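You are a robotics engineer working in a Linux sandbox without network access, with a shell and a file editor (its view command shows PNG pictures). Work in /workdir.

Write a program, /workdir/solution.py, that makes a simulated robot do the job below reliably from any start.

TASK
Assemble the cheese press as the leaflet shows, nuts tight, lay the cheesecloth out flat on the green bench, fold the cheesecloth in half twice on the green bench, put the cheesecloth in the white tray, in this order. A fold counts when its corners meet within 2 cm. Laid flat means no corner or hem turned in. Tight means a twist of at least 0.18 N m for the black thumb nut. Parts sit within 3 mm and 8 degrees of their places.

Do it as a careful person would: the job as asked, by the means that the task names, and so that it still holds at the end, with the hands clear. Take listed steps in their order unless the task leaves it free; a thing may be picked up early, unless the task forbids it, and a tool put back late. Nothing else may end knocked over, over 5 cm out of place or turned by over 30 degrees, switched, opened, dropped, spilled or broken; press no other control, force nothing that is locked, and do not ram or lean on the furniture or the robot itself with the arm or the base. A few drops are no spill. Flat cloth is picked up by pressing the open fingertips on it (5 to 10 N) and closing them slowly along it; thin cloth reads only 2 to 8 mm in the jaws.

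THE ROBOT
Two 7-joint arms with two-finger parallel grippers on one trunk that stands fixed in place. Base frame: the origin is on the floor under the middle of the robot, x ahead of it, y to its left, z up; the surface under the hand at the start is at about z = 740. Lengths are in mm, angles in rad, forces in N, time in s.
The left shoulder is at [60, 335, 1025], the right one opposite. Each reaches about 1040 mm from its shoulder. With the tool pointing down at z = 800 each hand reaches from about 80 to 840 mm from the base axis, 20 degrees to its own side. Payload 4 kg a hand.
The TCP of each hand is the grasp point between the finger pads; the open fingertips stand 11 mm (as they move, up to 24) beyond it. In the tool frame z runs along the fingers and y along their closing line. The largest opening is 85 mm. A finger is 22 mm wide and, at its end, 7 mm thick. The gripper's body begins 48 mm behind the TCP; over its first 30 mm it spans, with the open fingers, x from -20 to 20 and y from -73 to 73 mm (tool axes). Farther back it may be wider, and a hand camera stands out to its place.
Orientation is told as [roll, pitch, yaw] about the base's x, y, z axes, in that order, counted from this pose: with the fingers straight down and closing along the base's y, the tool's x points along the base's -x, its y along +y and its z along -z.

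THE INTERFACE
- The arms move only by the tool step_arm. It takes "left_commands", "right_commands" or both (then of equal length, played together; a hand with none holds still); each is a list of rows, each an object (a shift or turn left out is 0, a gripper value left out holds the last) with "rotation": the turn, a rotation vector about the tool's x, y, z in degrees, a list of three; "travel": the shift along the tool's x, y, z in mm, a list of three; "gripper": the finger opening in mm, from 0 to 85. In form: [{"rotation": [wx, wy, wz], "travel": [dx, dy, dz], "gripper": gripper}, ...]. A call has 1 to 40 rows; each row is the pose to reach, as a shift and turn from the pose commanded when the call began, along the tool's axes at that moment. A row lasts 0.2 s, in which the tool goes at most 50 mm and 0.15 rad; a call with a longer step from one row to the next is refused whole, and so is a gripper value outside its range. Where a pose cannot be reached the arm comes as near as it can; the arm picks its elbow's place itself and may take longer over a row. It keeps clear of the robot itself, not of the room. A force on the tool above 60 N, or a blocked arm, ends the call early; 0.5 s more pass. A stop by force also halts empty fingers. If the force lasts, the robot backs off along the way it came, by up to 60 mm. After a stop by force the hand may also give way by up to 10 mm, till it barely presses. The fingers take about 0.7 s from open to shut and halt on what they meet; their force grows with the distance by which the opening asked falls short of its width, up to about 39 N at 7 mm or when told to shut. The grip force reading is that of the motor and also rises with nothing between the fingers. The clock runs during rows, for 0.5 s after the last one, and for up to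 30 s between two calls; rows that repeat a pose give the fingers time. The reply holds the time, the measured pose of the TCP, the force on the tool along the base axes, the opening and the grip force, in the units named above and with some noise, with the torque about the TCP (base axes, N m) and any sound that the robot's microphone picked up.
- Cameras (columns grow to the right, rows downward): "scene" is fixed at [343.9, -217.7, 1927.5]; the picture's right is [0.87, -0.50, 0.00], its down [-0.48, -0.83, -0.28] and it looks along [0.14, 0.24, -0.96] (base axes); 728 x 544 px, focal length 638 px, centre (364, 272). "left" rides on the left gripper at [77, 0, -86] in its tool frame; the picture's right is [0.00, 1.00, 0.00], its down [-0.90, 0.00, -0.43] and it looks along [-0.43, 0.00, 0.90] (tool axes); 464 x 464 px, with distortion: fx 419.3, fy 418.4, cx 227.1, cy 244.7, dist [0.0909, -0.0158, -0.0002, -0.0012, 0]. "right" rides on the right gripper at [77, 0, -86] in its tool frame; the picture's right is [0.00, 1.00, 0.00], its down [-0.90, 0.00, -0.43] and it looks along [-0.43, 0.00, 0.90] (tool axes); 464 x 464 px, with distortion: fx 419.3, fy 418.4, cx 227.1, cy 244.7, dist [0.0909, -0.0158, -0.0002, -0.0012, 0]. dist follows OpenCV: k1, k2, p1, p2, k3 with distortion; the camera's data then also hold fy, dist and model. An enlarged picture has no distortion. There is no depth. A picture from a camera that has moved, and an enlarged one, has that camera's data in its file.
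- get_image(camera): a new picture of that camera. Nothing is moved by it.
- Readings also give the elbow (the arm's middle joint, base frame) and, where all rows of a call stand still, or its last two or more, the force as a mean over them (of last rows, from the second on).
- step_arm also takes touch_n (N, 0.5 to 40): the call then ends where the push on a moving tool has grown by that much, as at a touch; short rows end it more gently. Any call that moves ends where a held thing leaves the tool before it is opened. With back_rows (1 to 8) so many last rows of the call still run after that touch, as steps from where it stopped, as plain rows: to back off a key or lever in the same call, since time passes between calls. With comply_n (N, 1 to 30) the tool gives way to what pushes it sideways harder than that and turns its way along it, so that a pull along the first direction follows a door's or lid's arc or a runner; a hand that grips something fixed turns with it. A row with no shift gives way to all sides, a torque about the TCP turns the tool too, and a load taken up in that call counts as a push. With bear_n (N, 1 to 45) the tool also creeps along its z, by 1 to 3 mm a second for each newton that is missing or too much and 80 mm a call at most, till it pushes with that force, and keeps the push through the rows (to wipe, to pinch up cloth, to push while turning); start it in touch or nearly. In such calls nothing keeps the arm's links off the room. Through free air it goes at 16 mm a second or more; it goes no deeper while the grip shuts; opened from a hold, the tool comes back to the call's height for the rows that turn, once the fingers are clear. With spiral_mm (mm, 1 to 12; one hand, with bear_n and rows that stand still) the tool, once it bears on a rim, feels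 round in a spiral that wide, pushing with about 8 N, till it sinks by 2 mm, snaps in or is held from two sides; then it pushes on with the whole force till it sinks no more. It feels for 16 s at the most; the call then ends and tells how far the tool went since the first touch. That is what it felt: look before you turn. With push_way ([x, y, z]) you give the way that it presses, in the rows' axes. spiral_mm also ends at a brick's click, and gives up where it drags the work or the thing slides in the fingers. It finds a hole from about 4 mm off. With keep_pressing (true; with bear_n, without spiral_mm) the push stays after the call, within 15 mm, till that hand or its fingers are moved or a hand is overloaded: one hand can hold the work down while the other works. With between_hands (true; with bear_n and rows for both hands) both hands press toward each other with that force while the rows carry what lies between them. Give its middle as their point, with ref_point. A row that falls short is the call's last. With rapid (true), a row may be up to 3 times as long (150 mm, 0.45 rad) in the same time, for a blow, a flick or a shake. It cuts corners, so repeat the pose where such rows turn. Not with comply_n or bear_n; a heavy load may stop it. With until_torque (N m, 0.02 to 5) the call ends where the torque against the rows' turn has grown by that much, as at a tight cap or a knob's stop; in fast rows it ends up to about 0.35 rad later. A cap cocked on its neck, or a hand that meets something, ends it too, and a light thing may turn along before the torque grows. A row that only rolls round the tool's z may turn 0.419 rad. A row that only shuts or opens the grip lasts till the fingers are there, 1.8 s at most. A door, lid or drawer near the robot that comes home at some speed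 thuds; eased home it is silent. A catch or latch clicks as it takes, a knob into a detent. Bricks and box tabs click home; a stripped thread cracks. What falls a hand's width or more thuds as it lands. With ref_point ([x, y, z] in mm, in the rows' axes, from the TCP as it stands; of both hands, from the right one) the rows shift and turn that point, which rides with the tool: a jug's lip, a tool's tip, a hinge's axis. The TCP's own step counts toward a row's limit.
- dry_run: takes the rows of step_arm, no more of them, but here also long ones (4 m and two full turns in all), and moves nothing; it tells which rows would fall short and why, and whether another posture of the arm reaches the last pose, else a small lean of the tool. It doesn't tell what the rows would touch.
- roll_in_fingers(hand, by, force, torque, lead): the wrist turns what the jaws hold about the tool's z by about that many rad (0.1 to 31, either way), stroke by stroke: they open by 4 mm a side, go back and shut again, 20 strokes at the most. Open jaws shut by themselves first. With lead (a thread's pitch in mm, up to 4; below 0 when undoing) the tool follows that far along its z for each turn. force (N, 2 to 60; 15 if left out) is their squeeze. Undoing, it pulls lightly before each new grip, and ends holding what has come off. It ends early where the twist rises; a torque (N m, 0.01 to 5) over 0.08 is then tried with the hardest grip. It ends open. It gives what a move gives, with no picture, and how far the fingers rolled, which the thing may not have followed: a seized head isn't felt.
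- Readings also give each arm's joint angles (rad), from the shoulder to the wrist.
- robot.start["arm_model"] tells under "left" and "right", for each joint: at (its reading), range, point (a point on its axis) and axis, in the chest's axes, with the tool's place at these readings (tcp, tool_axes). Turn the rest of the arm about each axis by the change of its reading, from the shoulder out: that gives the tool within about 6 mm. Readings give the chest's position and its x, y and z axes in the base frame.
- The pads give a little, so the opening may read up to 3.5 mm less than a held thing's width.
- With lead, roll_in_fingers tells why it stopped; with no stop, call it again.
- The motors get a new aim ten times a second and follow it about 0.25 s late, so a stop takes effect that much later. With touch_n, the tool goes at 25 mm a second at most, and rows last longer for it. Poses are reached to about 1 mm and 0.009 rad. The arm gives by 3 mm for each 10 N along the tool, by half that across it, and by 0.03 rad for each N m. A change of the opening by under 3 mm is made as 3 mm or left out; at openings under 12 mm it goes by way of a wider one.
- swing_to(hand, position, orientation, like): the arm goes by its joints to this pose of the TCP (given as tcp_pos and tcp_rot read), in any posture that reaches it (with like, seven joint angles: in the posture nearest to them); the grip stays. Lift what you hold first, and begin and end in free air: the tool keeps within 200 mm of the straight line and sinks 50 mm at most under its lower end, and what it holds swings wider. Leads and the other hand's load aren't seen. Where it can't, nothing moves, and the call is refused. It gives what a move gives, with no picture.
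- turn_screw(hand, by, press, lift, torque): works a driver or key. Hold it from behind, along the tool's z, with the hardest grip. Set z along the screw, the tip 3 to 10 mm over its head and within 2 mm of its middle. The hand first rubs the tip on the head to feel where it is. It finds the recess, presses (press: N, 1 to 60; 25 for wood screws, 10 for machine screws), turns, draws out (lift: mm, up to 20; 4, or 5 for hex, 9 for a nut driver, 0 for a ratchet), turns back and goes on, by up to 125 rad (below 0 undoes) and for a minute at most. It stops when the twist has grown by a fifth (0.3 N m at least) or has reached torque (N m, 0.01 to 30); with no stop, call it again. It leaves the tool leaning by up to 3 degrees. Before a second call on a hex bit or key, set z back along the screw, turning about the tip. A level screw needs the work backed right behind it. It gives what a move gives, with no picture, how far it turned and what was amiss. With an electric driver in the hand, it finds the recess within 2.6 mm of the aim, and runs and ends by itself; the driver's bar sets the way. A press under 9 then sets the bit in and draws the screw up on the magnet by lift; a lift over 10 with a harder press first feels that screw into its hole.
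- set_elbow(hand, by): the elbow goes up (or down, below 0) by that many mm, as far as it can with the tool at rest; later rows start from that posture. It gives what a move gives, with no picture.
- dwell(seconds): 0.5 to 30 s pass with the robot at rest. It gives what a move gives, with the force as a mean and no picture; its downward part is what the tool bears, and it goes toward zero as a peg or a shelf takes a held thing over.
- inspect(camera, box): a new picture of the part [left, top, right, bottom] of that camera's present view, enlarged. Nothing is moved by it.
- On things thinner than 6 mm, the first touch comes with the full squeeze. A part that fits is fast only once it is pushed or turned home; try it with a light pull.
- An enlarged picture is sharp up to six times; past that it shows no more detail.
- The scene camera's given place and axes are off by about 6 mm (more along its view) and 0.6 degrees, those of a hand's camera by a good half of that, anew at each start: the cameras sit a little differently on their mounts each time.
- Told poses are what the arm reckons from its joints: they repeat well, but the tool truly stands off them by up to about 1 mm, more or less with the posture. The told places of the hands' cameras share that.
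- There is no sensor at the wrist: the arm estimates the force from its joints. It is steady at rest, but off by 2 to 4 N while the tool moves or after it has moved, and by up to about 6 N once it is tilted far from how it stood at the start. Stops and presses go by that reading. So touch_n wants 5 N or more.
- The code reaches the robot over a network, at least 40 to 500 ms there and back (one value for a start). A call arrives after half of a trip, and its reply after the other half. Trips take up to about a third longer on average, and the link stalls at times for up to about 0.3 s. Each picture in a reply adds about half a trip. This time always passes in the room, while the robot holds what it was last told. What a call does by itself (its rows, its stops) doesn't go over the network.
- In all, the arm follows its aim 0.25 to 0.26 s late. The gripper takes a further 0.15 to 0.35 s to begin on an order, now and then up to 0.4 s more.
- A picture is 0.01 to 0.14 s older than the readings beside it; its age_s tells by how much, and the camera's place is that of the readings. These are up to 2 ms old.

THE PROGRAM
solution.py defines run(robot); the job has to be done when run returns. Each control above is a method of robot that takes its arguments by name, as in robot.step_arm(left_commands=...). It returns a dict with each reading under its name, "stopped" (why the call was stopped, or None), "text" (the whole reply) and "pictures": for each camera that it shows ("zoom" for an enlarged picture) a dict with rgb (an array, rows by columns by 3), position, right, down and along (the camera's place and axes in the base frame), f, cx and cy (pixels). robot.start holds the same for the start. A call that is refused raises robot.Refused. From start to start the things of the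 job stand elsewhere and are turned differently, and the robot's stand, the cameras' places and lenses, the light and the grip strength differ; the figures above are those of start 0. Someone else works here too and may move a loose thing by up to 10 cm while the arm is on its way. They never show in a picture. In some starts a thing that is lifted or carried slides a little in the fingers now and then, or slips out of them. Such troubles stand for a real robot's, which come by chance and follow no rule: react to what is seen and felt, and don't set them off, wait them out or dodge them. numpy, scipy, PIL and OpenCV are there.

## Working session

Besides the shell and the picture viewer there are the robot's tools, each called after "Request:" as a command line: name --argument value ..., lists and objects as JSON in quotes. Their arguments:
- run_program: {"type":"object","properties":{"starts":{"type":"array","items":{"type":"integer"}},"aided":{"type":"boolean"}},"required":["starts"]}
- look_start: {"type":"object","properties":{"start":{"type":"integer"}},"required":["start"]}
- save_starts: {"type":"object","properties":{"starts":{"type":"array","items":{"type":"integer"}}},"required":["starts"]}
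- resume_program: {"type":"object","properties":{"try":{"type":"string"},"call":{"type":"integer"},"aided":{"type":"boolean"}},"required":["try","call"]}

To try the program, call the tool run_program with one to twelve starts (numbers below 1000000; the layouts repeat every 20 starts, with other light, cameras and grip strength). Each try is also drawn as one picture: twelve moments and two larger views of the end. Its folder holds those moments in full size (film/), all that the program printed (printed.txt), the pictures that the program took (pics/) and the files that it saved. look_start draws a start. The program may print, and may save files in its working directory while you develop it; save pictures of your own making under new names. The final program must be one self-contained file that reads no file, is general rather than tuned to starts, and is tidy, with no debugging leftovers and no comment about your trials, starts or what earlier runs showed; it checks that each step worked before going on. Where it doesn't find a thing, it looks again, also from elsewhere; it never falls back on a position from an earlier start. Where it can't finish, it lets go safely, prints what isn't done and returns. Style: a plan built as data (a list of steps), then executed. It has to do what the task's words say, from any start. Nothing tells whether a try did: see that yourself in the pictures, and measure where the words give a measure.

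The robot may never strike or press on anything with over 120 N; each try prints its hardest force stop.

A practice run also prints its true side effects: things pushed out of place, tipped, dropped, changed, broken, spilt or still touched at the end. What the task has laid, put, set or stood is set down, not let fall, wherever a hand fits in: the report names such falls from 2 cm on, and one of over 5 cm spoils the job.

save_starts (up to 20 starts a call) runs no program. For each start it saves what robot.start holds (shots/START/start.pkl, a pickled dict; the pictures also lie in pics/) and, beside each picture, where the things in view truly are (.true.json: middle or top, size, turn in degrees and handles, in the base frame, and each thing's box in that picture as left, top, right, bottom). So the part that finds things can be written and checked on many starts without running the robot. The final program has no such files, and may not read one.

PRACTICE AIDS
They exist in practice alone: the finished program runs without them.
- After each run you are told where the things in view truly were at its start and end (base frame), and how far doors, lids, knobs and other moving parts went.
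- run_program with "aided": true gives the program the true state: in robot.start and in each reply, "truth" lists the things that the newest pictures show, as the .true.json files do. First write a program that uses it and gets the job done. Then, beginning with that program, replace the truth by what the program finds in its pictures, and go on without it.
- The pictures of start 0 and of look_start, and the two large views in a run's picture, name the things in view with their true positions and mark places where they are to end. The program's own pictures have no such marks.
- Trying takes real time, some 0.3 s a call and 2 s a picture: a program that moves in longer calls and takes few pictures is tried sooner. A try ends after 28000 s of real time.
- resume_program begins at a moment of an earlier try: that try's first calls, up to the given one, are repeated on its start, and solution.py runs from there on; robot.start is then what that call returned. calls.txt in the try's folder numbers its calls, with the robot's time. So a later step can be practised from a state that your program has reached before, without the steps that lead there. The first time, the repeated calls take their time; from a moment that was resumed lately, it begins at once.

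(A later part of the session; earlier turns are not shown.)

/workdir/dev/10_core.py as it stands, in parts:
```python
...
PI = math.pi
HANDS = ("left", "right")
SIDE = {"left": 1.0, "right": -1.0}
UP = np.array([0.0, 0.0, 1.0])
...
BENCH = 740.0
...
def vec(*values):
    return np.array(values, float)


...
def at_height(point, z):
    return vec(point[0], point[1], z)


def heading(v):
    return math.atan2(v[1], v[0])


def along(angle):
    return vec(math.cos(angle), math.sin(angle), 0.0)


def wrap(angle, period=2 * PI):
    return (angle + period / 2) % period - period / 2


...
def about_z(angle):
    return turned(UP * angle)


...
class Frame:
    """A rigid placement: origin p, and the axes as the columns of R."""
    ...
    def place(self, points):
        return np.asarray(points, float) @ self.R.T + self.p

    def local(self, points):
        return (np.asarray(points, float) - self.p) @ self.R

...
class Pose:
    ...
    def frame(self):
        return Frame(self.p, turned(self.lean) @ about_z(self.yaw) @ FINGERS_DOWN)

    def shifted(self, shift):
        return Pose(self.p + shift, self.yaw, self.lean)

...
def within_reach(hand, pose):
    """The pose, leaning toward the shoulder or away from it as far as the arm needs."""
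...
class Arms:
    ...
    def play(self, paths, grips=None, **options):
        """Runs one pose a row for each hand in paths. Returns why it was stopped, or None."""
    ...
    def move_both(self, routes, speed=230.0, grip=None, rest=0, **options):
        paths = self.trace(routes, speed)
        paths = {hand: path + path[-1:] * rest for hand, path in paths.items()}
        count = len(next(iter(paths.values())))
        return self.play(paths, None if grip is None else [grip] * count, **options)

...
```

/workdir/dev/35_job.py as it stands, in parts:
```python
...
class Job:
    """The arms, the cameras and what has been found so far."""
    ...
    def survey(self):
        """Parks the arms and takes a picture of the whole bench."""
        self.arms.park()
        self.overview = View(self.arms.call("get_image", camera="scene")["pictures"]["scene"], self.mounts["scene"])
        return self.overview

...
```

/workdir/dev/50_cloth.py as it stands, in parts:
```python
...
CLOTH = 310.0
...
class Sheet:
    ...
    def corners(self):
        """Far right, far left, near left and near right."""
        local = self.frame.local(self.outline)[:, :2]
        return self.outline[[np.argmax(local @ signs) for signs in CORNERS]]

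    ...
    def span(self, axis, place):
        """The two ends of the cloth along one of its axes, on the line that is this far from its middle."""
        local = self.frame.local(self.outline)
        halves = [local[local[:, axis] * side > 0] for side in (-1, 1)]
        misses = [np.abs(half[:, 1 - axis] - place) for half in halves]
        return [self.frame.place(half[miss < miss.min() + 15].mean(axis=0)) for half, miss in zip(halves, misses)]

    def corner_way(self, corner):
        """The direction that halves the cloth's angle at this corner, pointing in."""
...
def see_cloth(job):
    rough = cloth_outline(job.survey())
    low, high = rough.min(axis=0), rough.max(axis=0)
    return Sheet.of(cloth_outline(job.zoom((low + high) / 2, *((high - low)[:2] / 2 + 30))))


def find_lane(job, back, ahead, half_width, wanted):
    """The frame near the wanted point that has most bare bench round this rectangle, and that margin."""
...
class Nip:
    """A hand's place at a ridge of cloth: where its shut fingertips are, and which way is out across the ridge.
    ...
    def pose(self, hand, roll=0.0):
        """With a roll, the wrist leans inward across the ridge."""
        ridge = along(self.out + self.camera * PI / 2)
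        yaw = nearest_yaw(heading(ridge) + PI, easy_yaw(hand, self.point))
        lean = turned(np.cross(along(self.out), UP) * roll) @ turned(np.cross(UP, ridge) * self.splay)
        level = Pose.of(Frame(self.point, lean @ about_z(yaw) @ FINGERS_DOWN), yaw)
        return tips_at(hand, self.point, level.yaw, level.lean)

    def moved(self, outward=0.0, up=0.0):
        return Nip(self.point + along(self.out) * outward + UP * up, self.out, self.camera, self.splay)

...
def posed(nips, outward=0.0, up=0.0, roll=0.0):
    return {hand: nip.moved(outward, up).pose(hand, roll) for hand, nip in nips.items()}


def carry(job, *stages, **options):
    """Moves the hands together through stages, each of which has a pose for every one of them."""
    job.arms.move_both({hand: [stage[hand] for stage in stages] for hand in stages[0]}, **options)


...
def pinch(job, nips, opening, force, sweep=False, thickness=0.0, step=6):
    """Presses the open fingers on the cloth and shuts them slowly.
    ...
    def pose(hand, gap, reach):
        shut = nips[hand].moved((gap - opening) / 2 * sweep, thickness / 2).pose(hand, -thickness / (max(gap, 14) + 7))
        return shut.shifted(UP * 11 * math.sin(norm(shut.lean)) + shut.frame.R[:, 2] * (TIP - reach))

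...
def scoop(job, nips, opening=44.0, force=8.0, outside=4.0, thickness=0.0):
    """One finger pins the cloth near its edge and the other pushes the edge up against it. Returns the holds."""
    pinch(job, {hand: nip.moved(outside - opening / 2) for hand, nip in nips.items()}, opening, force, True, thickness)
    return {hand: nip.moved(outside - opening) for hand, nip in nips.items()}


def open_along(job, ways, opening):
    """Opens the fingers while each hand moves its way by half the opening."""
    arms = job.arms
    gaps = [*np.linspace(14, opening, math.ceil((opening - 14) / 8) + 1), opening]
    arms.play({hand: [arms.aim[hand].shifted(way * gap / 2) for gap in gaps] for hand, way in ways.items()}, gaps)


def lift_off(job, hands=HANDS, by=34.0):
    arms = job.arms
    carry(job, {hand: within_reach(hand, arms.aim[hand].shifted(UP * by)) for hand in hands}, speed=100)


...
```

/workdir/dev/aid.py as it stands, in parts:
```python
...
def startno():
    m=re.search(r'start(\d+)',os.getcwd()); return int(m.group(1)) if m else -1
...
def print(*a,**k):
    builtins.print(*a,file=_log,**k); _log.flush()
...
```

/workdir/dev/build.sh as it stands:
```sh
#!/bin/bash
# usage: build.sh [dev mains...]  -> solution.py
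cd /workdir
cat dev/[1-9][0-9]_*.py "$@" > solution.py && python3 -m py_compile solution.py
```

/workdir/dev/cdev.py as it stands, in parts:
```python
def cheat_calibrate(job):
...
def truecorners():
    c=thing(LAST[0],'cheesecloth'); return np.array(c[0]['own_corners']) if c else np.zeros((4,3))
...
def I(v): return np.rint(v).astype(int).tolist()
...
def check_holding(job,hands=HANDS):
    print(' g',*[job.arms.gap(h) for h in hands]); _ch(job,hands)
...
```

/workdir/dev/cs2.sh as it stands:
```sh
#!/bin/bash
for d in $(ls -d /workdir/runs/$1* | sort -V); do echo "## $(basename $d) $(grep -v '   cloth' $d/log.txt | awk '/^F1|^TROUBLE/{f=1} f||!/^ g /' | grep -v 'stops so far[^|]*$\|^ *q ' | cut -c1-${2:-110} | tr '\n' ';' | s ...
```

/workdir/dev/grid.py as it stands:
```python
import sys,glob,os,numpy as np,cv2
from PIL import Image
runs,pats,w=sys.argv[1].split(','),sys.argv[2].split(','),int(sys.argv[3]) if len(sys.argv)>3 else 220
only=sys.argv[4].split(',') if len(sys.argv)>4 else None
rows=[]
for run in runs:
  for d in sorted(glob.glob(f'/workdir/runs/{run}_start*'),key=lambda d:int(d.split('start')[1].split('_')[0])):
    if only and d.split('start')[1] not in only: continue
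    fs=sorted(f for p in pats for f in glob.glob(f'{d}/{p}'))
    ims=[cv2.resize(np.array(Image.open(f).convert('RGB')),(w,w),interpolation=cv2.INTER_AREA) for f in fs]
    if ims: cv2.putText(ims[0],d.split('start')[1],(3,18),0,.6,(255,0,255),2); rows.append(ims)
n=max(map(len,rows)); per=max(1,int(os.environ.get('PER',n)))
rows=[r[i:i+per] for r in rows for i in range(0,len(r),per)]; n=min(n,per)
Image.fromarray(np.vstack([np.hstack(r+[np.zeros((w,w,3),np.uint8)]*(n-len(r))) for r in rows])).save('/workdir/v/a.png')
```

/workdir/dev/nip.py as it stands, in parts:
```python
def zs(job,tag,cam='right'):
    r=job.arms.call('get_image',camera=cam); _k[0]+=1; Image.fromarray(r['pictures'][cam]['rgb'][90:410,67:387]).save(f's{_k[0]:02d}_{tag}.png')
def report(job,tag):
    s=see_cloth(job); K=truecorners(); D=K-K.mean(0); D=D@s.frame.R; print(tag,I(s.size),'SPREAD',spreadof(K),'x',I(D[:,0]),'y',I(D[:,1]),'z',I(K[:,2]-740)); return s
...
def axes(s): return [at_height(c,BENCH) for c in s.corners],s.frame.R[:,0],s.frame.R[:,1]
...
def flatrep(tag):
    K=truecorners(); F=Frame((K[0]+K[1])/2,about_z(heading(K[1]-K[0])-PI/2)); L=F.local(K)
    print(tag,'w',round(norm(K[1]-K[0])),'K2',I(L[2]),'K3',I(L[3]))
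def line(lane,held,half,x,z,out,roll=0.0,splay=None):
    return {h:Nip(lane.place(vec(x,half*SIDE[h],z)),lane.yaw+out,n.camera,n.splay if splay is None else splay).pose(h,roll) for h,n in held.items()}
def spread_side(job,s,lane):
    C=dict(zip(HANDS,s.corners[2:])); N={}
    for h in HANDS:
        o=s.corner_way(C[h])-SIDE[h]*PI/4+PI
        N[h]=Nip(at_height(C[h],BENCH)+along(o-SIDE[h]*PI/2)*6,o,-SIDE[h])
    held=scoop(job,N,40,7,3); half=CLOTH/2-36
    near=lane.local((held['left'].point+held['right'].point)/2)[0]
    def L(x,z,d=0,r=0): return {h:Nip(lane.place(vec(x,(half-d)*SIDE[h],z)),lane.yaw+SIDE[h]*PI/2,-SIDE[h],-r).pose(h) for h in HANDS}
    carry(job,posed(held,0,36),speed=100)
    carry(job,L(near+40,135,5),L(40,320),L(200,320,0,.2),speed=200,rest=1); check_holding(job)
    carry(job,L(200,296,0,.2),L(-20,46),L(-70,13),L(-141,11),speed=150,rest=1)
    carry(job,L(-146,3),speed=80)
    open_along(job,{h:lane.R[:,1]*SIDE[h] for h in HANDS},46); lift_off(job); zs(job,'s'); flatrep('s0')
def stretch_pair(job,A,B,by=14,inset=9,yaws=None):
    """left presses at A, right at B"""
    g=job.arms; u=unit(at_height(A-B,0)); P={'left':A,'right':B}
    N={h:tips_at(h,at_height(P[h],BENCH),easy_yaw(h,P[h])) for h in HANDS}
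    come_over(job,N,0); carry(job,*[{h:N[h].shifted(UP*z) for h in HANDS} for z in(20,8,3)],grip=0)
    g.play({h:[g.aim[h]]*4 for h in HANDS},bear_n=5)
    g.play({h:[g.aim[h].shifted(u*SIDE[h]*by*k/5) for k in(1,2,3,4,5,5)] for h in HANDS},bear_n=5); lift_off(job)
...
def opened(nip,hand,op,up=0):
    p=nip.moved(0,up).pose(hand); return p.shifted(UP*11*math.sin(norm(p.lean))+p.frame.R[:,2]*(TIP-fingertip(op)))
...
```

View /workdir/v/a.png

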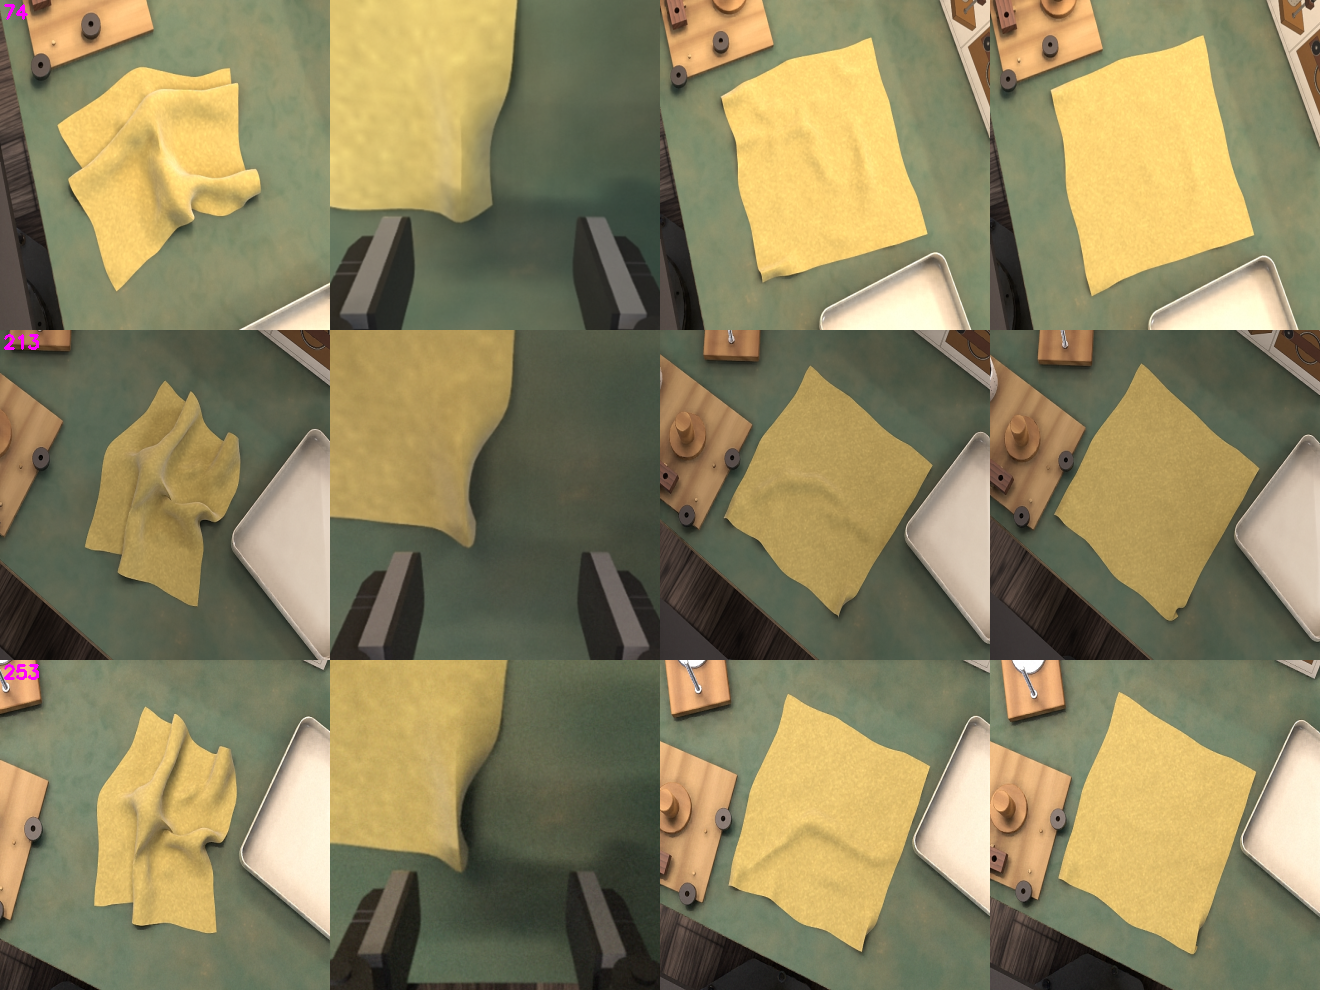

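```bash
cd /workdir; cp dev/nip.py dev/nip_old.py; python3 - <<'E'
import re
s=open('dev/nip.py').read()
keep=s[:s.index('def spread_side')]
for name in ('stretch_pair','opened','state3'):
    m=re.search(r'^def '+name+r'\(.*?(?=^def |\Z)',s,re.S|re.M); keep+=m.group(0)
keep+='''def spread_side(job,s,lane,z=3,roll=0,op=40,inset=6):
    C=dict(zip(HANDS,s.corners[2:])); N={}
    for h in HANDS:
        o=s.corner_way(C[h])-SIDE[h]*PI/4+PI
        N[h]=Nip(at_height(C[h],BENCH)+along(o-SIDE[h]*PI/2)*inset,o,-SIDE[h])
    held=scoop(job,N,op,7,3); half=CLOTH/2-op+4
    near=lane.local((held['left'].point+held['right'].point)/2)[0]
    def M(x,z,d=0,r=0): return {h:Nip(lane.place(vec(x,(half-d)*SIDE[h],z)),lane.yaw+SIDE[h]*PI/2,-SIDE[h],-r) for h in HANDS}
    L=lambda *a: posed(M(*a))
    carry(job,posed(held,0,36),speed=100)
    carry(job,L(near+40,135,5),L(40,320),L(200,320,0,.2),speed=200,rest=1); check_holding(job)
    carry(job,L(200,296,0,.2),L(-20,46),L(-70,max(13,z)),L(-147+inset,max(11,z)),speed=150,rest=1)
    carry(job,L(-152+inset,z),speed=80); end=M(-152+inset,z)
    if roll:
        open_along(job,{'left':lane.R[:,1]},46); lift_off(job,['left'])
        carry(job,{'left':end['left'].moved(150,120).pose('left')}); carry(job,posed({'right':end['right']},0,0,roll))
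        open_along(job,{'right':-lane.R[:,1]*math.cos(roll)+UP*math.sin(roll)},46); lift_off(job,['right'])
    else:
        open_along(job,{h:lane.R[:,1]*SIDE[h] for h in HANDS},46); lift_off(job)
    zs(job,'s'); flatrep('s0')
    return M(-152+inset,0)
def smooth(job,nips,reach,drag,op=30,force=6,tag=None):
    g=job.arms; P=lambda h,face,z,gap=op: opened(nips[h].moved(reach[h]+face-gap/2),h,gap,z)
    carry(job,*[{h:P(h,f,z) for h in nips} for f,z in((8,36),(8,21))],grip=op,rest=2)
    carry(job,*[{h:P(h,f,z) for h in nips} for f,z in((-9,4),(-9,1))],speed=60)
    g.play({h:[g.aim[h]]*4 for h in nips},bear_n=force)
    if tag: zs(job,tag,[*nips][0])
    G=[*np.linspace(op,op+drag,math.ceil(drag/6)+1)[1:],op+drag,op+drag]
    g.play({h:[P(h,-9+x-op,1,x).shifted(g.aim[h].p-P(h,-9,1).p) for x in G] for h in nips},G,bear_n=force)
    lift_off(job,nips)
    if tag: zs(job,tag,[*nips][0])
def fold_h(job,s,strip,op=48,half=128,drag=50,roll=.55,force=8):
    g=job.arms; o=s.frame.yaw; depth=op/2
    l,r=(np.mean(s.span(0,y),axis=0) for y in(122,-122)); a=(heading(l-r)-PI/2+o)/2
    F=Frame(at_height((l+r)/2,BENCH+2),about_z(a)); held={h:Nip(F.place(vec(0,half*SIDE[h],0)),a,-SIDE[h]) for h in HANDS}
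    pinch(job,held,op,force)
    half+=2; L=CLOTH/2+8-depth; end=CLOTH/4-depth
    carry(job,line(F,held,half,0,23,0),line(F,held,half,0,L+49,0),speed=130); check_holding(job)
    P=lambda back,z,sh=0: line(strip,held,half,end-back,z,0,-roll*sh)
    carry(job,P(L+drag,L+51),speed=130,rest=2); check_holding(job)
    carry(job,P(L+drag,L+15),P(20+.6*drag,45,.7),P(12,12,1),P(0,8,1),speed=120,rest=1)
    ah=strip.R[:,0]
    open_along(job,dict.fromkeys(HANDS,ah+UP*math.sin(roll)),30)
    g.move_both({h:[g.aim[h].shifted(ah*14),within_reach(h,g.aim[h].shifted(ah*24+UP*30))] for h in HANDS},speed=100)
def state4(job,tag,F,cam='left'):
    zs(job,tag,cam); D=F.local(truecorners()); print(' ',tag,'x',I(D[:,0]),'y',I(D[:,1]),'z',I(D[:,2])); return D
def regrouped(held,middle,turn,roll=0):
    was=np.mean([n.point for n in held.values()],0)
    return {h:Nip(middle+about_z(turn)@(n.point-was),n.out+turn,n.camera,n.splay) for h,n in held.items()}
def fold_s(job,s,lane,z=7,roll=0,op=44,outside=5,reach=203,H=125):
    g=job.arms; C,X,Y=axes(s); o=s.frame.yaw-PI/2
    held=scoop(job,{'right':Nip(C[0]-X*20,o,1,.22),'left':Nip(C[3]+X*16,o,1,-.28)},op,12,outside,1.0)
    zs(job,'g','left')
    flap=op-outside; L=s.size[1]-flap; mid=np.mean([n.point for n in held.values()],0); turn=wrap(lane.yaw+PI-o)
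    F=lane@Frame(vec(-70,0,0))
    up=lambda y,z,t=0: posed(regrouped(held,mid+Y*y+UP*z,t))
    N=lambda x,z: regrouped(held,F.place(vec(x,0,z)),turn)
    P=lambda x,z,r=0: posed(N(x,z),0,0,r)
    carry(job,up(0,30),speed=80); carry(job,up(45,150),up(130,L+10,turn/3),P(-55,L+45),speed=150,rest=3); check_holding(job)
    state4(job,'hang',F)
    carry(job,P(-55,L+12),P(reach-50,H+5),P(reach,H),speed=120,rest=2); D=state4(job,'mid',F)
    x=(D[1,0]+D[2,0])/2+flap
    carry(job,P(150,108),P(x+55,62,roll/2),P(x+10,18,roll),P(x,z,roll),speed=100,rest=1); state4(job,'down',F)
    open_along(job,dict.fromkeys(HANDS,-F.R[:,0]*math.cos(roll)+UP*math.sin(roll)),40); lift_off(job); D=state4(job,'off',F)
    e=x-max(D[0,0],D[3,0]); print(' e',round(e))
    smooth(job,N(x,3),dict.fromkeys(HANDS,min(e,30)),min(46-e,42),tag='sm'); state4(job,'smooth',F)
def transfer(job,s,tray,inset,force=20,op=50,outside=5,t=1.8):
    g=job.arms; C,X,Y=axes(s); o=s.frame.yaw+PI; ty=wrap(tray.yaw,PI/2)+PI; flap=op-outside
    if inset is None: n=Nip(C[2],o-PI/4,1); ty-=PI/4; half=110; land=145
    else: n=Nip(at_height(s.span(0,s.size[1]/2-inset)[0],BENCH),o,1); half=77; land=104
    n=scoop(job,{'right':n},op,force,outside,t)['right']; zs(job,'t')
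    L=2*half-flap; side=along(ty-PI/2)*(0 if inset is None else 78-inset)
    P=lambda x,z,sh=1: {'right':Nip(tray.p+side+along(ty)*x+UP*(4+z),ty,1).pose('right')}
    carry(job,{'right':n.moved(0,30).pose('right')},speed=80)
    carry(job,{'right':n.moved(-L/2,L+70).pose('right')},speed=110); check_holding(job,['right']); state4(job,'h',s.frame,'right')
    carry(job,P(-land,L+66),speed=150,rest=3); check_holding(job,['right'])
    end=half-flap+5
    carry(job,P(-land,L+14),P(-land+45,L-12),P(end-55,45),P(end-12,14),P(end,9),speed=100,rest=1); state4(job,'laid',tray,'right')
    open_along(job,{'right':along(ty)},40); lift_off(job,['right'],70)
'''
open('dev/nip.py','w').write(keep)
E
cat > dev/main_c22.py <<'E'
def run(robot):
    job=Job(robot); g=job.arms; n=startno(); v=VAR[n]
    print('V',v)
    tray=cheat_calibrate(job)
    try:
        s=see_cloth(job); lane,sp=find_lane(job,160,175,157,vec(480,0,0))
        end=spread_side(job,s,lane,*v[0])['right']
        e=float((truecorners()[3]-end.point)@along(end.out)); print(' e',round(e))
        smooth(job,{'right':end},{'right':min(e,30)},min(46-e,42),tag='sm'); flatrep('sm')
        s=see_cloth(job); C,X,Y=axes(s)
        stretch_pair(job,C[1]+(-X-Y)*14,C[3]+(X+Y)*8,9)
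        s=see_cloth(job); flatrep('s1')
        strip,sp=find_lane(job,85,100,172,vec(420,0,0))
        fold_h(job,s,strip,*v[1])
        s=see_cloth(job); K=truecorners(); print('F1',I(s.size),'miss',I((K[0]-K[3])@s.frame.R),I((K[1]-K[2])@s.frame.R))
        fold_s(job,s,lane,*v[2])
        s=report(job,'F2')
        transfer(job,s,tray,v[3]); report(job,'TRAY')
    except Trouble as t:
        print('TROUBLE',t); g.move_both({h:[g.aim[h]]*3 for h in HANDS},grip=40); job.survey()
VAR=dict(zip((213,233,253,74,94,193,76),[((3,0),(34,142),(7,0),None),((12,0),(34,142),(13,0),78),((5,.55),(34,142),(7,.5),45),((12,0),(48,143),(7,.5),None),((5,.55),(34,128),(13,0),78),((5,.55),(70,142),(7,0),45),((3,0,56),(48,143),(10,.7),None)]))
E
dev/build.sh dev/aid.py dev/cdev.py dev/nip.py dev/main_c22.py && python3 dev/mock.py 213 233 253 74
```

```text
213 calls 108 TRAY [246, 208] SPREAD 342 x [128, 141, -151, -118] y [-91, 94, 107, -111] z [1, 1, 1, 1]
233 calls 107 TRAY [246, 208] SPREAD 342 x [128, 141, -151, -118] y [-91, 94, 107, -111] z [1, 1, 1, 1]
253 calls 111 TRAY [246, 208] SPREAD 342 x [128, 141, -151, -118] y [-91, 94, 107, -111] z [1, 1, 1, 1]
74 calls 108 TRAY [246, 208] SPREAD 342 x [128, 141, -151, -118] y [-91, 94, 107, -111] z [1, 1, 1, 1]
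```

Request:
run_program --starts '[213,233,253,74,94,193,76]' --aided true

```text
start 213: the program ran to its end; ended at 143 s after 54 calls; force stops 0; side effects: none; picture: runs/053_start213/film.png
truly, at the start (base frame, mm): cheese press base middle [640.0, 304.0, 810.0], turned -148.0 degrees; cheese hoop middle [421.0, 391.0, 775.0], turned 24.0 degrees; wooden follower middle [395.0, 248.0, 784.0], turned 89.0 degrees; press bar middle [312.0, 312.0, 766.0], turned -88.0 degrees; black thumb nut middle [290.0, 170.0, 757.0], turned 18.0 degrees; black thumb nut middle [415.0, 147.0, 757.0], turned 173.0 degrees; cheesecloth middle [509.0, -70.0, 751.0], its own corners [[639.0, -145.0, 741.0], [651.0, 20.0, 741.0], [358.0, 10.0, 741.0], [401.0, -207.0, 741.0]], 59% lying open; green bench top [663.0, -170.0, 740.0], turned -90.0 degrees; cloth tray top [595.0, -349.0, 744.0], turned -102.0 degrees; white tray middle [595.0, -349.0, 755.0], turned -102.0 degrees; press parts board middle [383.0, 280.0, 748.0], turned -88.0 degrees
truly, at the end (base frame, mm): cheese press base middle [640.0, 304.0, 810.0], turned -148.0 degrees; cheese hoop middle [421.0, 391.0, 775.0], turned 24.0 degrees; wooden follower middle [395.0, 248.0, 784.0], turned 89.0 degrees; press bar middle [312.0, 312.0, 766.0], turned -88.0 degrees; black thumb nut middle [290.0, 170.0, 757.0], turned 18.0 degrees; black thumb nut middle [415.0, 147.0, 757.0], turned 173.0 degrees; cheesecloth middle [488.0, -38.0, 742.0], its own corners [[634.0, -198.0, 741.0], [639.0, 107.0, 741.0], [343.0, 119.0, 741.0], [348.0, -193.0, 741.0]], 92% lying open; green bench top [663.0, -170.0, 740.0], turned -90.0 degrees; cloth tray top [595.0, -349.0, 744.0], turned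 -102.0 degrees; brown shorts middle [661.0, -632.0, 772.0], its own corners (two of the hem, then the upper outer ends) [[618.0, -593.0, 741.0], [638.0, -699.0, 741.0], [666.0, -710.0, 763.0], [575.0, -600.0, 741.0]], the middle of its top edge [675.0, -712.0, 791.0], 21% lying open; white tray middle [595.0, -349.0, 755.0], turned -102.0 degrees; press parts board middle [383.0, 280.0, 748.0], turned -88.0 degrees

start 233: the program ran to its end; ended at 232 s after 107 calls; force stops 0; side effects: none; picture: runs/053_start233/film.png
truly, at the start (base frame, mm): cheese press base middle [640.0, 304.0, 810.0], turned -148.0 degrees; cheese hoop middle [421.0, 391.0, 775.0], turned 24.0 degrees; wooden follower middle [395.0, 248.0, 784.0], turned 89.0 degrees; press bar middle [312.0, 312.0, 766.0], turned -88.0 degrees; black thumb nut middle [290.0, 170.0, 757.0], turned 18.0 degrees; black thumb nut middle [415.0, 147.0, 757.0], turned 173.0 degrees; cheesecloth middle [509.0, -70.0, 751.0], its own corners [[639.0, -145.0, 741.0], [651.0, 20.0, 741.0], [358.0, 10.0, 741.0], [401.0, -207.0, 741.0]], 59% lying open; green bench top [663.0, -170.0, 740.0], turned -90.0 degrees; cloth tray top [595.0, -349.0, 744.0], turned -102.0 degrees; press parts board middle [383.0, 280.0, 748.0], turned -88.0 degrees; white tray middle [595.0, -349.0, 755.0], turned -102.0 degrees; cheese press leaflet middle [915.0, -67.0, 873.0], turned -91.0 degrees
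truly, at the end (base frame, mm): cheese press base middle [640.0, 304.0, 810.0], turned -148.0 degrees; cheese hoop middle [421.0, 391.0, 775.0], turned 24.0 degrees; wooden follower middle [395.0, 248.0, 784.0], turned 89.0 degrees; press bar middle [312.0, 312.0, 766.0], turned -88.0 degrees; black thumb nut middle [290.0, 170.0, 757.0], turned 18.0 degrees; black thumb nut middle [415.0, 147.0, 757.0], turned 173.0 degrees; cheesecloth middle [615.0, -352.0, 761.0], its own corners [[564.0, -387.0, 748.0], [512.0, -369.0, 745.0], [636.0, -241.0, 783.0], [540.0, -288.0, 745.0]], 25% lying open; green bench top [663.0, -170.0, 740.0], turned -90.0 degrees; cloth tray top [595.0, -349.0, 744.0], turned -102.0 degrees; brown shorts middle [661.0, -632.0, 772.0], its own corners (two of the hem, then the upper outer ends) [[618.0, -593.0, 741.0], [638.0, -699.0, 741.0], [666.0, -710.0, 763.0], [575.0, -600.0, 741.0]], the middle of its top edge [675.0, -712.0, 791.0], 21% lying open; white tray middle [595.0, -349.0, 755.0], turned -102.0 degrees; press parts board middle [383.0, 280.0, 748.0], turned -88.0 degrees

start 253: the program ran to its end; ended at 273 s after 111 calls; force stops 0; side effects: none; picture: runs/053_start253/film.png
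truly, at the start (base frame, mm): cheese press base middle [640.0, 304.0, 810.0], turned -149.0 degrees; cheese hoop middle [421.0, 391.0, 775.0], turned 24.0 degrees; wooden follower middle [395.0, 248.0, 784.0], turned 89.0 degrees; press bar middle [312.0, 312.0, 766.0], turned -88.0 degrees; black thumb nut middle [290.0, 170.0, 757.0], turned 18.0 degrees; black thumb nut middle [415.0, 147.0, 757.0], turned 173.0 degrees; cheesecloth middle [509.0, -70.0, 751.0], its own corners [[639.0, -145.0, 741.0], [651.0, 20.0, 741.0], [358.0, 10.0, 741.0], [401.0, -207.0, 741.0]], 59% lying open; green bench top [663.0, -170.0, 740.0], turned -90.0 degrees; cloth tray top [595.0, -350.0, 744.0], turned -102.0 degrees; press parts board middle [383.0, 280.0, 748.0], turned -88.0 degrees; white tray middle [595.0, -350.0, 755.0], turned -102.0 degrees
truly, at the end (base frame, mm): cheese press base middle [640.0, 304.0, 810.0], turned -149.0 degrees; cheese hoop middle [421.0, 391.0, 775.0], turned 24.0 degrees; wooden follower middle [395.0, 248.0, 784.0], turned 89.0 degrees; press bar middle [312.0, 312.0, 766.0], turned -88.0 degrees; black thumb nut middle [290.0, 170.0, 757.0], turned 18.0 degrees; black thumb nut middle [415.0, 147.0, 757.0], turned 173.0 degrees; cheesecloth middle [612.0, -353.0, 754.0], its own corners [[561.0, -252.0, 745.0], [526.0, -320.0, 745.0], [552.0, -298.0, 753.0], [556.0, -263.0, 745.0]], 25% lying open; green bench top [663.0, -170.0, 740.0], turned -90.0 degrees; cloth tray top [607.0, -353.0, 744.0], turned -106.0 degrees; brown shorts middle [661.0, -632.0, 772.0], its own corners (two of the hem, then the upper outer ends) [[618.0, -593.0, 741.0], [638.0, -700.0, 741.0], [666.0, -711.0, 763.0], [575.0, -600.0, 741.0]], the middle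 of its top edge [674.0, -712.0, 791.0], 21% lying open; white tray middle [607.0, -353.0, 755.0], turned -106.0 degrees; press parts board middle [383.0, 280.0, 748.0], turned -88.0 degrees

start 74: the program ran to its end; ended at 258 s after 108 calls; force stops 0; side effects: none; picture: runs/053_start74/film.png
truly, at the start (base frame, mm): cheese press base middle [592.0, 342.0, 810.0], turned -40.0 degrees; cheese hoop middle [401.0, 391.0, 775.0], turned 178.0 degrees; wooden follower middle [389.0, 296.0, 784.0], turned -90.0 degrees; press bar middle [279.0, 356.0, 766.0], turned -90.0 degrees; black thumb nut middle [256.0, 187.0, 757.0], turned -122.0 degrees; black thumb nut middle [349.0, 216.0, 757.0], turned -90.0 degrees; cheesecloth middle [412.0, 29.0, 749.0], its own corners [[541.0, -58.0, 741.0], [555.0, 101.0, 741.0], [262.0, 113.0, 741.0], [296.0, -108.0, 741.0]], 57% lying open; green bench top [613.0, -120.0, 740.0], turned -90.0 degrees; cloth tray top [527.0, -323.0, 744.0], turned -87.0 degrees; press parts board middle [349.0, 321.0, 748.0], turned -90.0 degrees; white tray middle [527.0, -323.0, 755.0], turned -87.0 degrees
truly, at the end (base frame, mm): cheese press base middle [592.0, 342.0, 810.0], turned -40.0 degrees; cheese hoop middle [401.0, 391.0, 775.0], turned 178.0 degrees; wooden follower middle [389.0, 296.0, 784.0], turned -90.0 degrees; press bar middle [279.0, 356.0, 766.0], turned -90.0 degrees; black thumb nut middle [256.0, 187.0, 757.0], turned -122.0 degrees; black thumb nut middle [349.0, 216.0, 757.0], turned -90.0 degrees; cheesecloth middle [516.0, -337.0, 752.0], its own corners [[458.0, -274.0, 756.0], [419.0, -292.0, 745.0], [444.0, -261.0, 775.0], [452.0, -274.0, 759.0]], 26% lying open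; green bench top [613.0, -120.0, 740.0], turned -90.0 degrees; cloth tray top [527.0, -323.0, 744.0], turned -87.0 degrees; brown shorts middle [611.0, -582.0, 772.0], its own corners (two of the hem, then the upper outer ends) [[568.0, -543.0, 741.0], [588.0, -649.0, 741.0], [616.0, -661.0, 763.0], [525.0, -550.0, 741.0]], the middle of its top edge [625.0, -662.0, 791.0], 21% lying open; press parts board middle [349.0, 321.0, 748.0], turned -90.0 degrees; white tray middle [527.0, -323.0, 755.0], turned -87.0 degrees

start 94: the program ran to its end; ended at 242 s after 111 calls; force stops 0; side effects: none; picture: runs/053_start94/film.png
truly, at the start (base frame, mm): cheese press base middle [592.0, 342.0, 810.0], turned -40.0 degrees; cheese hoop middle [401.0, 391.0, 775.0], turned 178.0 degrees; wooden follower middle [389.0, 296.0, 784.0], turned -90.0 degrees; press bar middle [279.0, 356.0, 766.0], turned -90.0 degrees; black thumb nut middle [256.0, 187.0, 757.0], turned -123.0 degrees; black thumb nut middle [349.0, 216.0, 757.0], turned -90.0 degrees; cheesecloth middle [412.0, 28.0, 749.0], its own corners [[541.0, -58.0, 741.0], [555.0, 101.0, 741.0], [262.0, 113.0, 741.0], [296.0, -108.0, 741.0]], 57% lying open; green bench top [613.0, -120.0, 740.0], turned -90.0 degrees; cloth tray top [527.0, -323.0, 744.0], turned -87.0 degrees; press parts board middle [349.0, 321.0, 748.0], turned -90.0 degrees; white tray middle [527.0, -323.0, 755.0], turned -87.0 degrees
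truly, at the end (base frame, mm): cheese press base middle [592.0, 342.0, 810.0], turned -40.0 degrees; cheese hoop middle [401.0, 391.0, 775.0], turned 178.0 degrees; wooden follower middle [389.0, 296.0, 784.0], turned -90.0 degrees; press bar middle [279.0, 356.0, 766.0], turned -90.0 degrees; black thumb nut middle [256.0, 187.0, 757.0], turned -123.0 degrees; black thumb nut middle [349.0, 216.0, 757.0], turned -90.0 degrees; cheesecloth middle [579.0, -252.0, 758.0], its own corners [[597.0, -139.0, 741.0], [446.0, -271.0, 745.0], [479.0, -323.0, 745.0], [586.0, -156.0, 741.0]], 32% lying open; green bench top [613.0, -120.0, 740.0], turned -90.0 degrees; cloth tray top [527.0, -323.0, 744.0], turned -87.0 degrees; brown shorts middle [611.0, -582.0, 772.0], its own corners (two of the hem, then the upper outer ends) [[568.0, -543.0, 741.0], [588.0, -650.0, 741.0], [616.0, -661.0, 763.0], [525.0, -550.0, 741.0]], the middle of its top edge [624.0, -662.0, 791.0], 21% lying open; press parts board middle [349.0, 321.0, 748.0], turned -90.0 degrees; white tray middle [527.0, -323.0, 755.0], turned -87.0 degrees

start 193: the program ran to its end; ended at 52 s after 17 calls; force stops 0; side effects: none; picture: runs/053_start193/film.png
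truly, at the start (base frame, mm): cheese press base middle [640.0, 304.0, 810.0], turned -148.0 degrees; cheese hoop middle [421.0, 391.0, 775.0], turned 24.0 degrees; wooden follower middle [395.0, 248.0, 784.0], turned 89.0 degrees; press bar middle [312.0, 312.0, 766.0], turned -88.0 degrees; black thumb nut middle [290.0, 170.0, 757.0], turned 18.0 degrees; black thumb nut middle [415.0, 147.0, 757.0], turned 173.0 degrees; cheesecloth middle [509.0, -70.0, 751.0], its own corners [[639.0, -145.0, 741.0], [651.0, 20.0, 741.0], [358.0, 10.0, 741.0], [401.0, -207.0, 741.0]], 59% lying open; green bench top [663.0, -170.0, 740.0], turned -90.0 degrees; cloth tray top [595.0, -349.0, 744.0], turned -102.0 degrees; press parts board middle [383.0, 280.0, 748.0], turned -88.0 degrees; white tray middle [595.0, -349.0, 755.0], turned -102.0 degrees; cheese press leaflet middle [915.0, -67.0, 873.0], turned -91.0 degrees
truly, at the end (base frame, mm): cheese press base middle [640.0, 304.0, 810.0], turned -148.0 degrees; cheese hoop middle [421.0, 391.0, 775.0], turned 24.0 degrees; wooden follower middle [395.0, 248.0, 784.0], turned 89.0 degrees; press bar middle [312.0, 312.0, 766.0], turned -88.0 degrees; black thumb nut middle [290.0, 170.0, 757.0], turned 18.0 degrees; black thumb nut middle [415.0, 147.0, 757.0], turned 173.0 degrees; cheesecloth middle [507.0, -68.0, 750.0], its own corners [[639.0, -145.0, 741.0], [651.0, 20.0, 741.0], [364.0, 12.0, 741.0], [383.0, -189.0, 742.0]], 59% lying open; green bench top [663.0, -170.0, 740.0], turned -90.0 degrees; cloth tray top [595.0, -349.0, 744.0], turned -102.0 degrees; brown shorts middle [661.0, -632.0, 772.0], its own corners (two of the hem, then the upper outer ends) [[618.0, -593.0, 741.0], [638.0, -699.0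, 741.0], [666.0, -710.0, 763.0], [575.0, -600.0, 741.0]], the middle of its top edge [675.0, -712.0, 791.0], 21% lying open; white tray middle [595.0, -349.0, 755.0], turned -102.0 degrees; press parts board middle [383.0, 280.0, 748.0], turned -88.0 degrees

start 76: the program ran to its end; ended at 259 s after 107 calls; force stops 0; side effects: none; picture: runs/053_start76/film.png
truly, at the start (base frame, mm): cheese press base middle [620.0, 285.0, 810.0], turned -95.0 degrees; cheese hoop middle [362.0, 386.0, 775.0], turned -10.0 degrees; wooden follower middle [378.0, 273.0, 784.0], turned -89.0 degrees; press bar middle [267.0, 331.0, 766.0], turned -89.0 degrees; black thumb nut middle [274.0, 191.0, 757.0], turned -89.0 degrees; black thumb nut middle [386.0, 178.0, 757.0], turned 67.0 degrees; cheesecloth middle [482.0, 20.0, 748.0], its own corners [[615.0, -100.0, 741.0], [625.0, 99.0, 741.0], [332.0, 100.0, 741.0], [369.0, -115.0, 741.0]], 59% lying open; green bench top [613.0, -120.0, 740.0], turned -90.0 degrees; cloth tray top [455.0, -320.0, 744.0], turned -83.0 degrees; press parts board middle [338.0, 298.0, 748.0], turned -89.0 degrees; white tray middle [455.0, -320.0, 755.0], turned -83.0 degrees
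truly, at the end (base frame, mm): cheese press base middle [620.0, 285.0, 810.0], turned -95.0 degrees; cheese hoop middle [362.0, 386.0, 775.0], turned -10.0 degrees; wooden follower middle [378.0, 273.0, 784.0], turned -89.0 degrees; press bar middle [267.0, 331.0, 766.0], turned -89.0 degrees; black thumb nut middle [274.0, 191.0, 757.0], turned -89.0 degrees; black thumb nut middle [386.0, 178.0, 757.0], turned 67.0 degrees; cheesecloth middle [454.0, -335.0, 754.0], its own corners [[411.0, -251.0, 748.0], [355.0, -293.0, 745.0], [389.0, -274.0, 759.0], [392.0, -264.0, 750.0]], 26% lying open; green bench top [613.0, -120.0, 740.0], turned -90.0 degrees; cloth tray top [455.0, -320.0, 744.0], turned -83.0 degrees; brown shorts middle [611.0, -582.0, 772.0], its own corners (two of the hem, then the upper outer ends) [[568.0, -543.0, 741.0], [588.0, -650.0, 741.0], [616.0, -661.0, 763.0], [525.0, -550.0, 741.0]], the middle of its top edge [624.0, -662.0, 791.0], 21% lying open; white tray middle [455.0, -320.0, 755.0], turned -83.0 degrees; press parts board middle [338.0, 298.0, 748.0], turned -89.0 degrees
```

```bash
cd /workdir; dev/cs2.sh 053 120
```

```text
## 053_start74 V ((12,0),(48,143),(7,0.5),None);s0 w 309 K2 [-312,149,0] K3 [-309,-137,0]; e 24;sm w 309 K2 [-312,148,0] K3 [-309,-143,0];s1 w 314 K2 [-316,149,0] K3 [-313,-155,0];F1 [156,320] miss [4,-6,0] [0,-7,1]; g 3.2 6.5; g 2.9 3.2; hang x [-60,-46,-42,-60] y [70,64,75,78] z [328,33,39,319]; mid x [198,-9,32,197] y [72,54,83,80] z [127,1,14,119]; down x [53,-10,25,49] y [72,63,86,81] z [15,1,18,9]; off x [19,-16,11,14] y [75,67,90,73] z [14,5,18,10]; e 32; smooth x [29,-11,26,26] y [77,66,88,73] z [15,6,15,10];F2 [165,163] SPREAD 43 x [11,-28,8,9] y [2,-12,13,-2] z [15,6,15,10]; g 3.2; g 2.9; h x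 [33,0,38,34] y [-15,-8,-9,-15] z [238,252,256,251]; g 2.9; laid x [-53,-95,-48,-52] y [41,36,47,41] z [15,6,33,28];TRAY [148,154] SPREAD 43 x [15,-24,1,9] y [1,-17,14,1] z [16,5,35,19]; 
## 053_start76 V ((3,0,56),(48,143),(10,0.7),None);s0 w 308 K2 [-301,141,6] K3 [-306,-109,0]; e 22;sm w 308 K2 [-301,141,6] K3 [-308,-129,0];s1 w 312 K2 [-306,140,9] K3 [-313,-143,0];F1 [165,316] miss [1,12,0] [32,9,-7]; g 6.0 2.1; g 2.1 4.4; hang x [-59,-65,-25,-59] y [67,29,59,72] z [297,22,36,313]; mid x [197,-25,-2,198] y [70,33,64,74] z [100,1,1,115]; down x [20,-37,-9,20] y [76,36,66,76] z [1,1,1,6]; off x [18,-43,-14,-10] y [78,35,68,70] z [3,1,1,3]; e 8; smooth x [6,-49,-24,-19] y [76,34,66,66] z [6,1,1,4];F2 [171,162] SPREAD 69 x [29,-30,-2,3] y [12,-23,6,5] z [6,1,1,4]; g 6.5; g 2.3; h x [53,-5,29,37] y [7,-20,-17,-8] z [236,249,232,240]; g 2.3; laid x [-28,-88,-50,-41] y [71,40,41,50] z [8,6,6,15];TRAY [156,157] SPREAD 70 x [25,-32,2,5] y [19,-22,-4,6] z [8,5,19,10]; 
## 053_start94 V ((5,0.55),(34,128),(13,0),78);s0 w 309 K2 [-315,152,0] K3 [-307,-138,0]; e 21;sm w 309 K2 [-315,152,0] K3 [-306,-145,0];s1 w 313 K2 [-318,149,0] K3 [-313,-158,0];F1 [156,319] miss [6,-5,-1] [0,-5,1]; g 6.4 3.2; g 3.2 3.2; hang x [-58,-55,-53,-59] y [71,51,68,82] z [315,27,37,317]; mid x [198,2,24,198] y [73,79,88,84] z [113,3,18,115]; down x [47,-18,0,46] y [73,80,94,85] z [3,1,6,5]; off x [45,-19,0,25] y [75,82,96,81] z [3,1,6,3]; e 7; smooth x [48,-28,-3,26] y [77,84,99,82] z [2,1,5,6];F2 [183,157] SPREAD 76 x [38,-39,-14,15] y [-7,-3,13,-3] z [2,1,5,6]; g 11.2; g 10.9; h x [74,9,-67,74] y [66,61,18,64] z [2,166,4,2]; g 10.9; laid x [77,-44,-39,68] y [179,59,-2,164] z [1,9,4,1];TRAY [196,124] SPREAD 219 x [100,-94,-88,82] y [43,-7,-68,33] z [1,5,5,1]; 
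## 053_start193 V ((5,0.55),(70,142),(7,0),45);TROUBLE the left hand does not hold the cloth; 
## 053_start213 V ((3,0),(34,142),(7,0),None);s0 w 310 K2 [-314,154,0] K3 [-311,-129,0]; e 18;sm w 310 K2 [-314,154,0] K3 [-310,-132,0];s1 w 314 K2 [-317,153,0] K3 [-314,-146,0];TROUBLE the right hand does not hold the cloth; 
## 053_start233 V ((12,0),(34,142),(13,0),78);s0 w 308 K2 [-311,154,0] K3 [-308,-132,0]; e 20;sm w 308 K2 [-311,154,0] K3 [-307,-137,0];s1 w 312 K2 [-315,149,0] K3 [-313,-150,0];F1 [156,319] miss [9,-4,0] [1,-11,1]; g 2.0 3.2; g 2.3 2.0; hang x [-30,-51,-69,-61] y [-127,-6,5,79] z [176,12,46,317]; mid x [143,-30,-1,195] y [-131,-8,44,82] z [1,1,9,115]; down x [127,-39,-10,15] y [-123,-5,47,82] z [8,1,2,4]; off x [126,-42,-13,3] y [-118,-6,47,79] z [15,1,2,1]; e -102; smooth x [112,-57,-30,-11] y [-118,-11,44,78] z [16,1,3,1];F2 [133,138] SPREAD 231 x [135,-56,-44,-35] y [-84,-25,36,73] z [16,1,3,1]; g 4.0; g 3.2; h x [-36,-19,-92,-20] y [-78,-35,36,18] z [-1,183,1,175]; g 3.2; laid x [-16,-61,20,-60] y [-42,-16,114,47] z [7,16,43,11];TRAY [112,162] SPREAD 178 x [45,-6,0,-39] y [-48,-70,108,9] z [8,5,43,5]; 
## 053_start253 V ((5,0.55),(34,142),(7,0.5),45);s0 w 309 K2 [-313,147,0] K3 [-306,-133,0]; e 20;sm w 309 K2 [-313,147,0] K3 [-307,-135,0];s1 w 312 K2 [-316,148,1] K3 [-313,-149,0];F1 [154,315] miss [-2,-5,-1] [0,-3,0]; g 4.1 3.1; g 3.1 3.1; hang x [-61,-62,-67,-61] y [68,20,34,68] z [312,26,39,318]; mid x [196,-7,7,196] y [69,7,33,69] z [114,1,7,120]; down x [34,-24,-11,37] y [69,3,31,69] z [6,1,8,12]; off x [-2,-33,-22,-5] y [72,-1,28,65] z [1,1,7,2]; e 41; smooth x [0,-28,-18,-1] y [73,-1,28,64] z [1,1,8,1];F2 [157,174] SPREAD 79 x [16,-22,-8,14] y [30,-39,-12,21] z [1,1,8,1]; g 3.1; g 2.9; h x [-20,7,16,-6] y [84,27,52,80] z [170,155,176,180]; g 2.9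; laid x [-51,-50,-35,-52] y [88,22,45,75] z [12,5,17,17];TRAY [149,153] SPREAD 76 x [4,-13,7,2] y [33,-41,-14,21] z [5,5,13,5]; 
```

```bash
cd /workdir; ls runs/053_start74/s*png | xargs -n1 basename | tr '\n' ' '; PER=8 python3 dev/grid.py 053 's0[2-9]*,s1[0-7]*' 200 74,253,94
```

```text
s01_z.png s02_s.png s03_sm.png s04_sm.png s05_z.png s06_z.png s07_z.png s08_g.png s09_hang.png s10_mid.png s11_down.png s12_off.png s13_sm.png s14_sm.png s15_smooth.png s16_z.png s17_t.png s18_h.png s19_laid.png s20_z.png 
```

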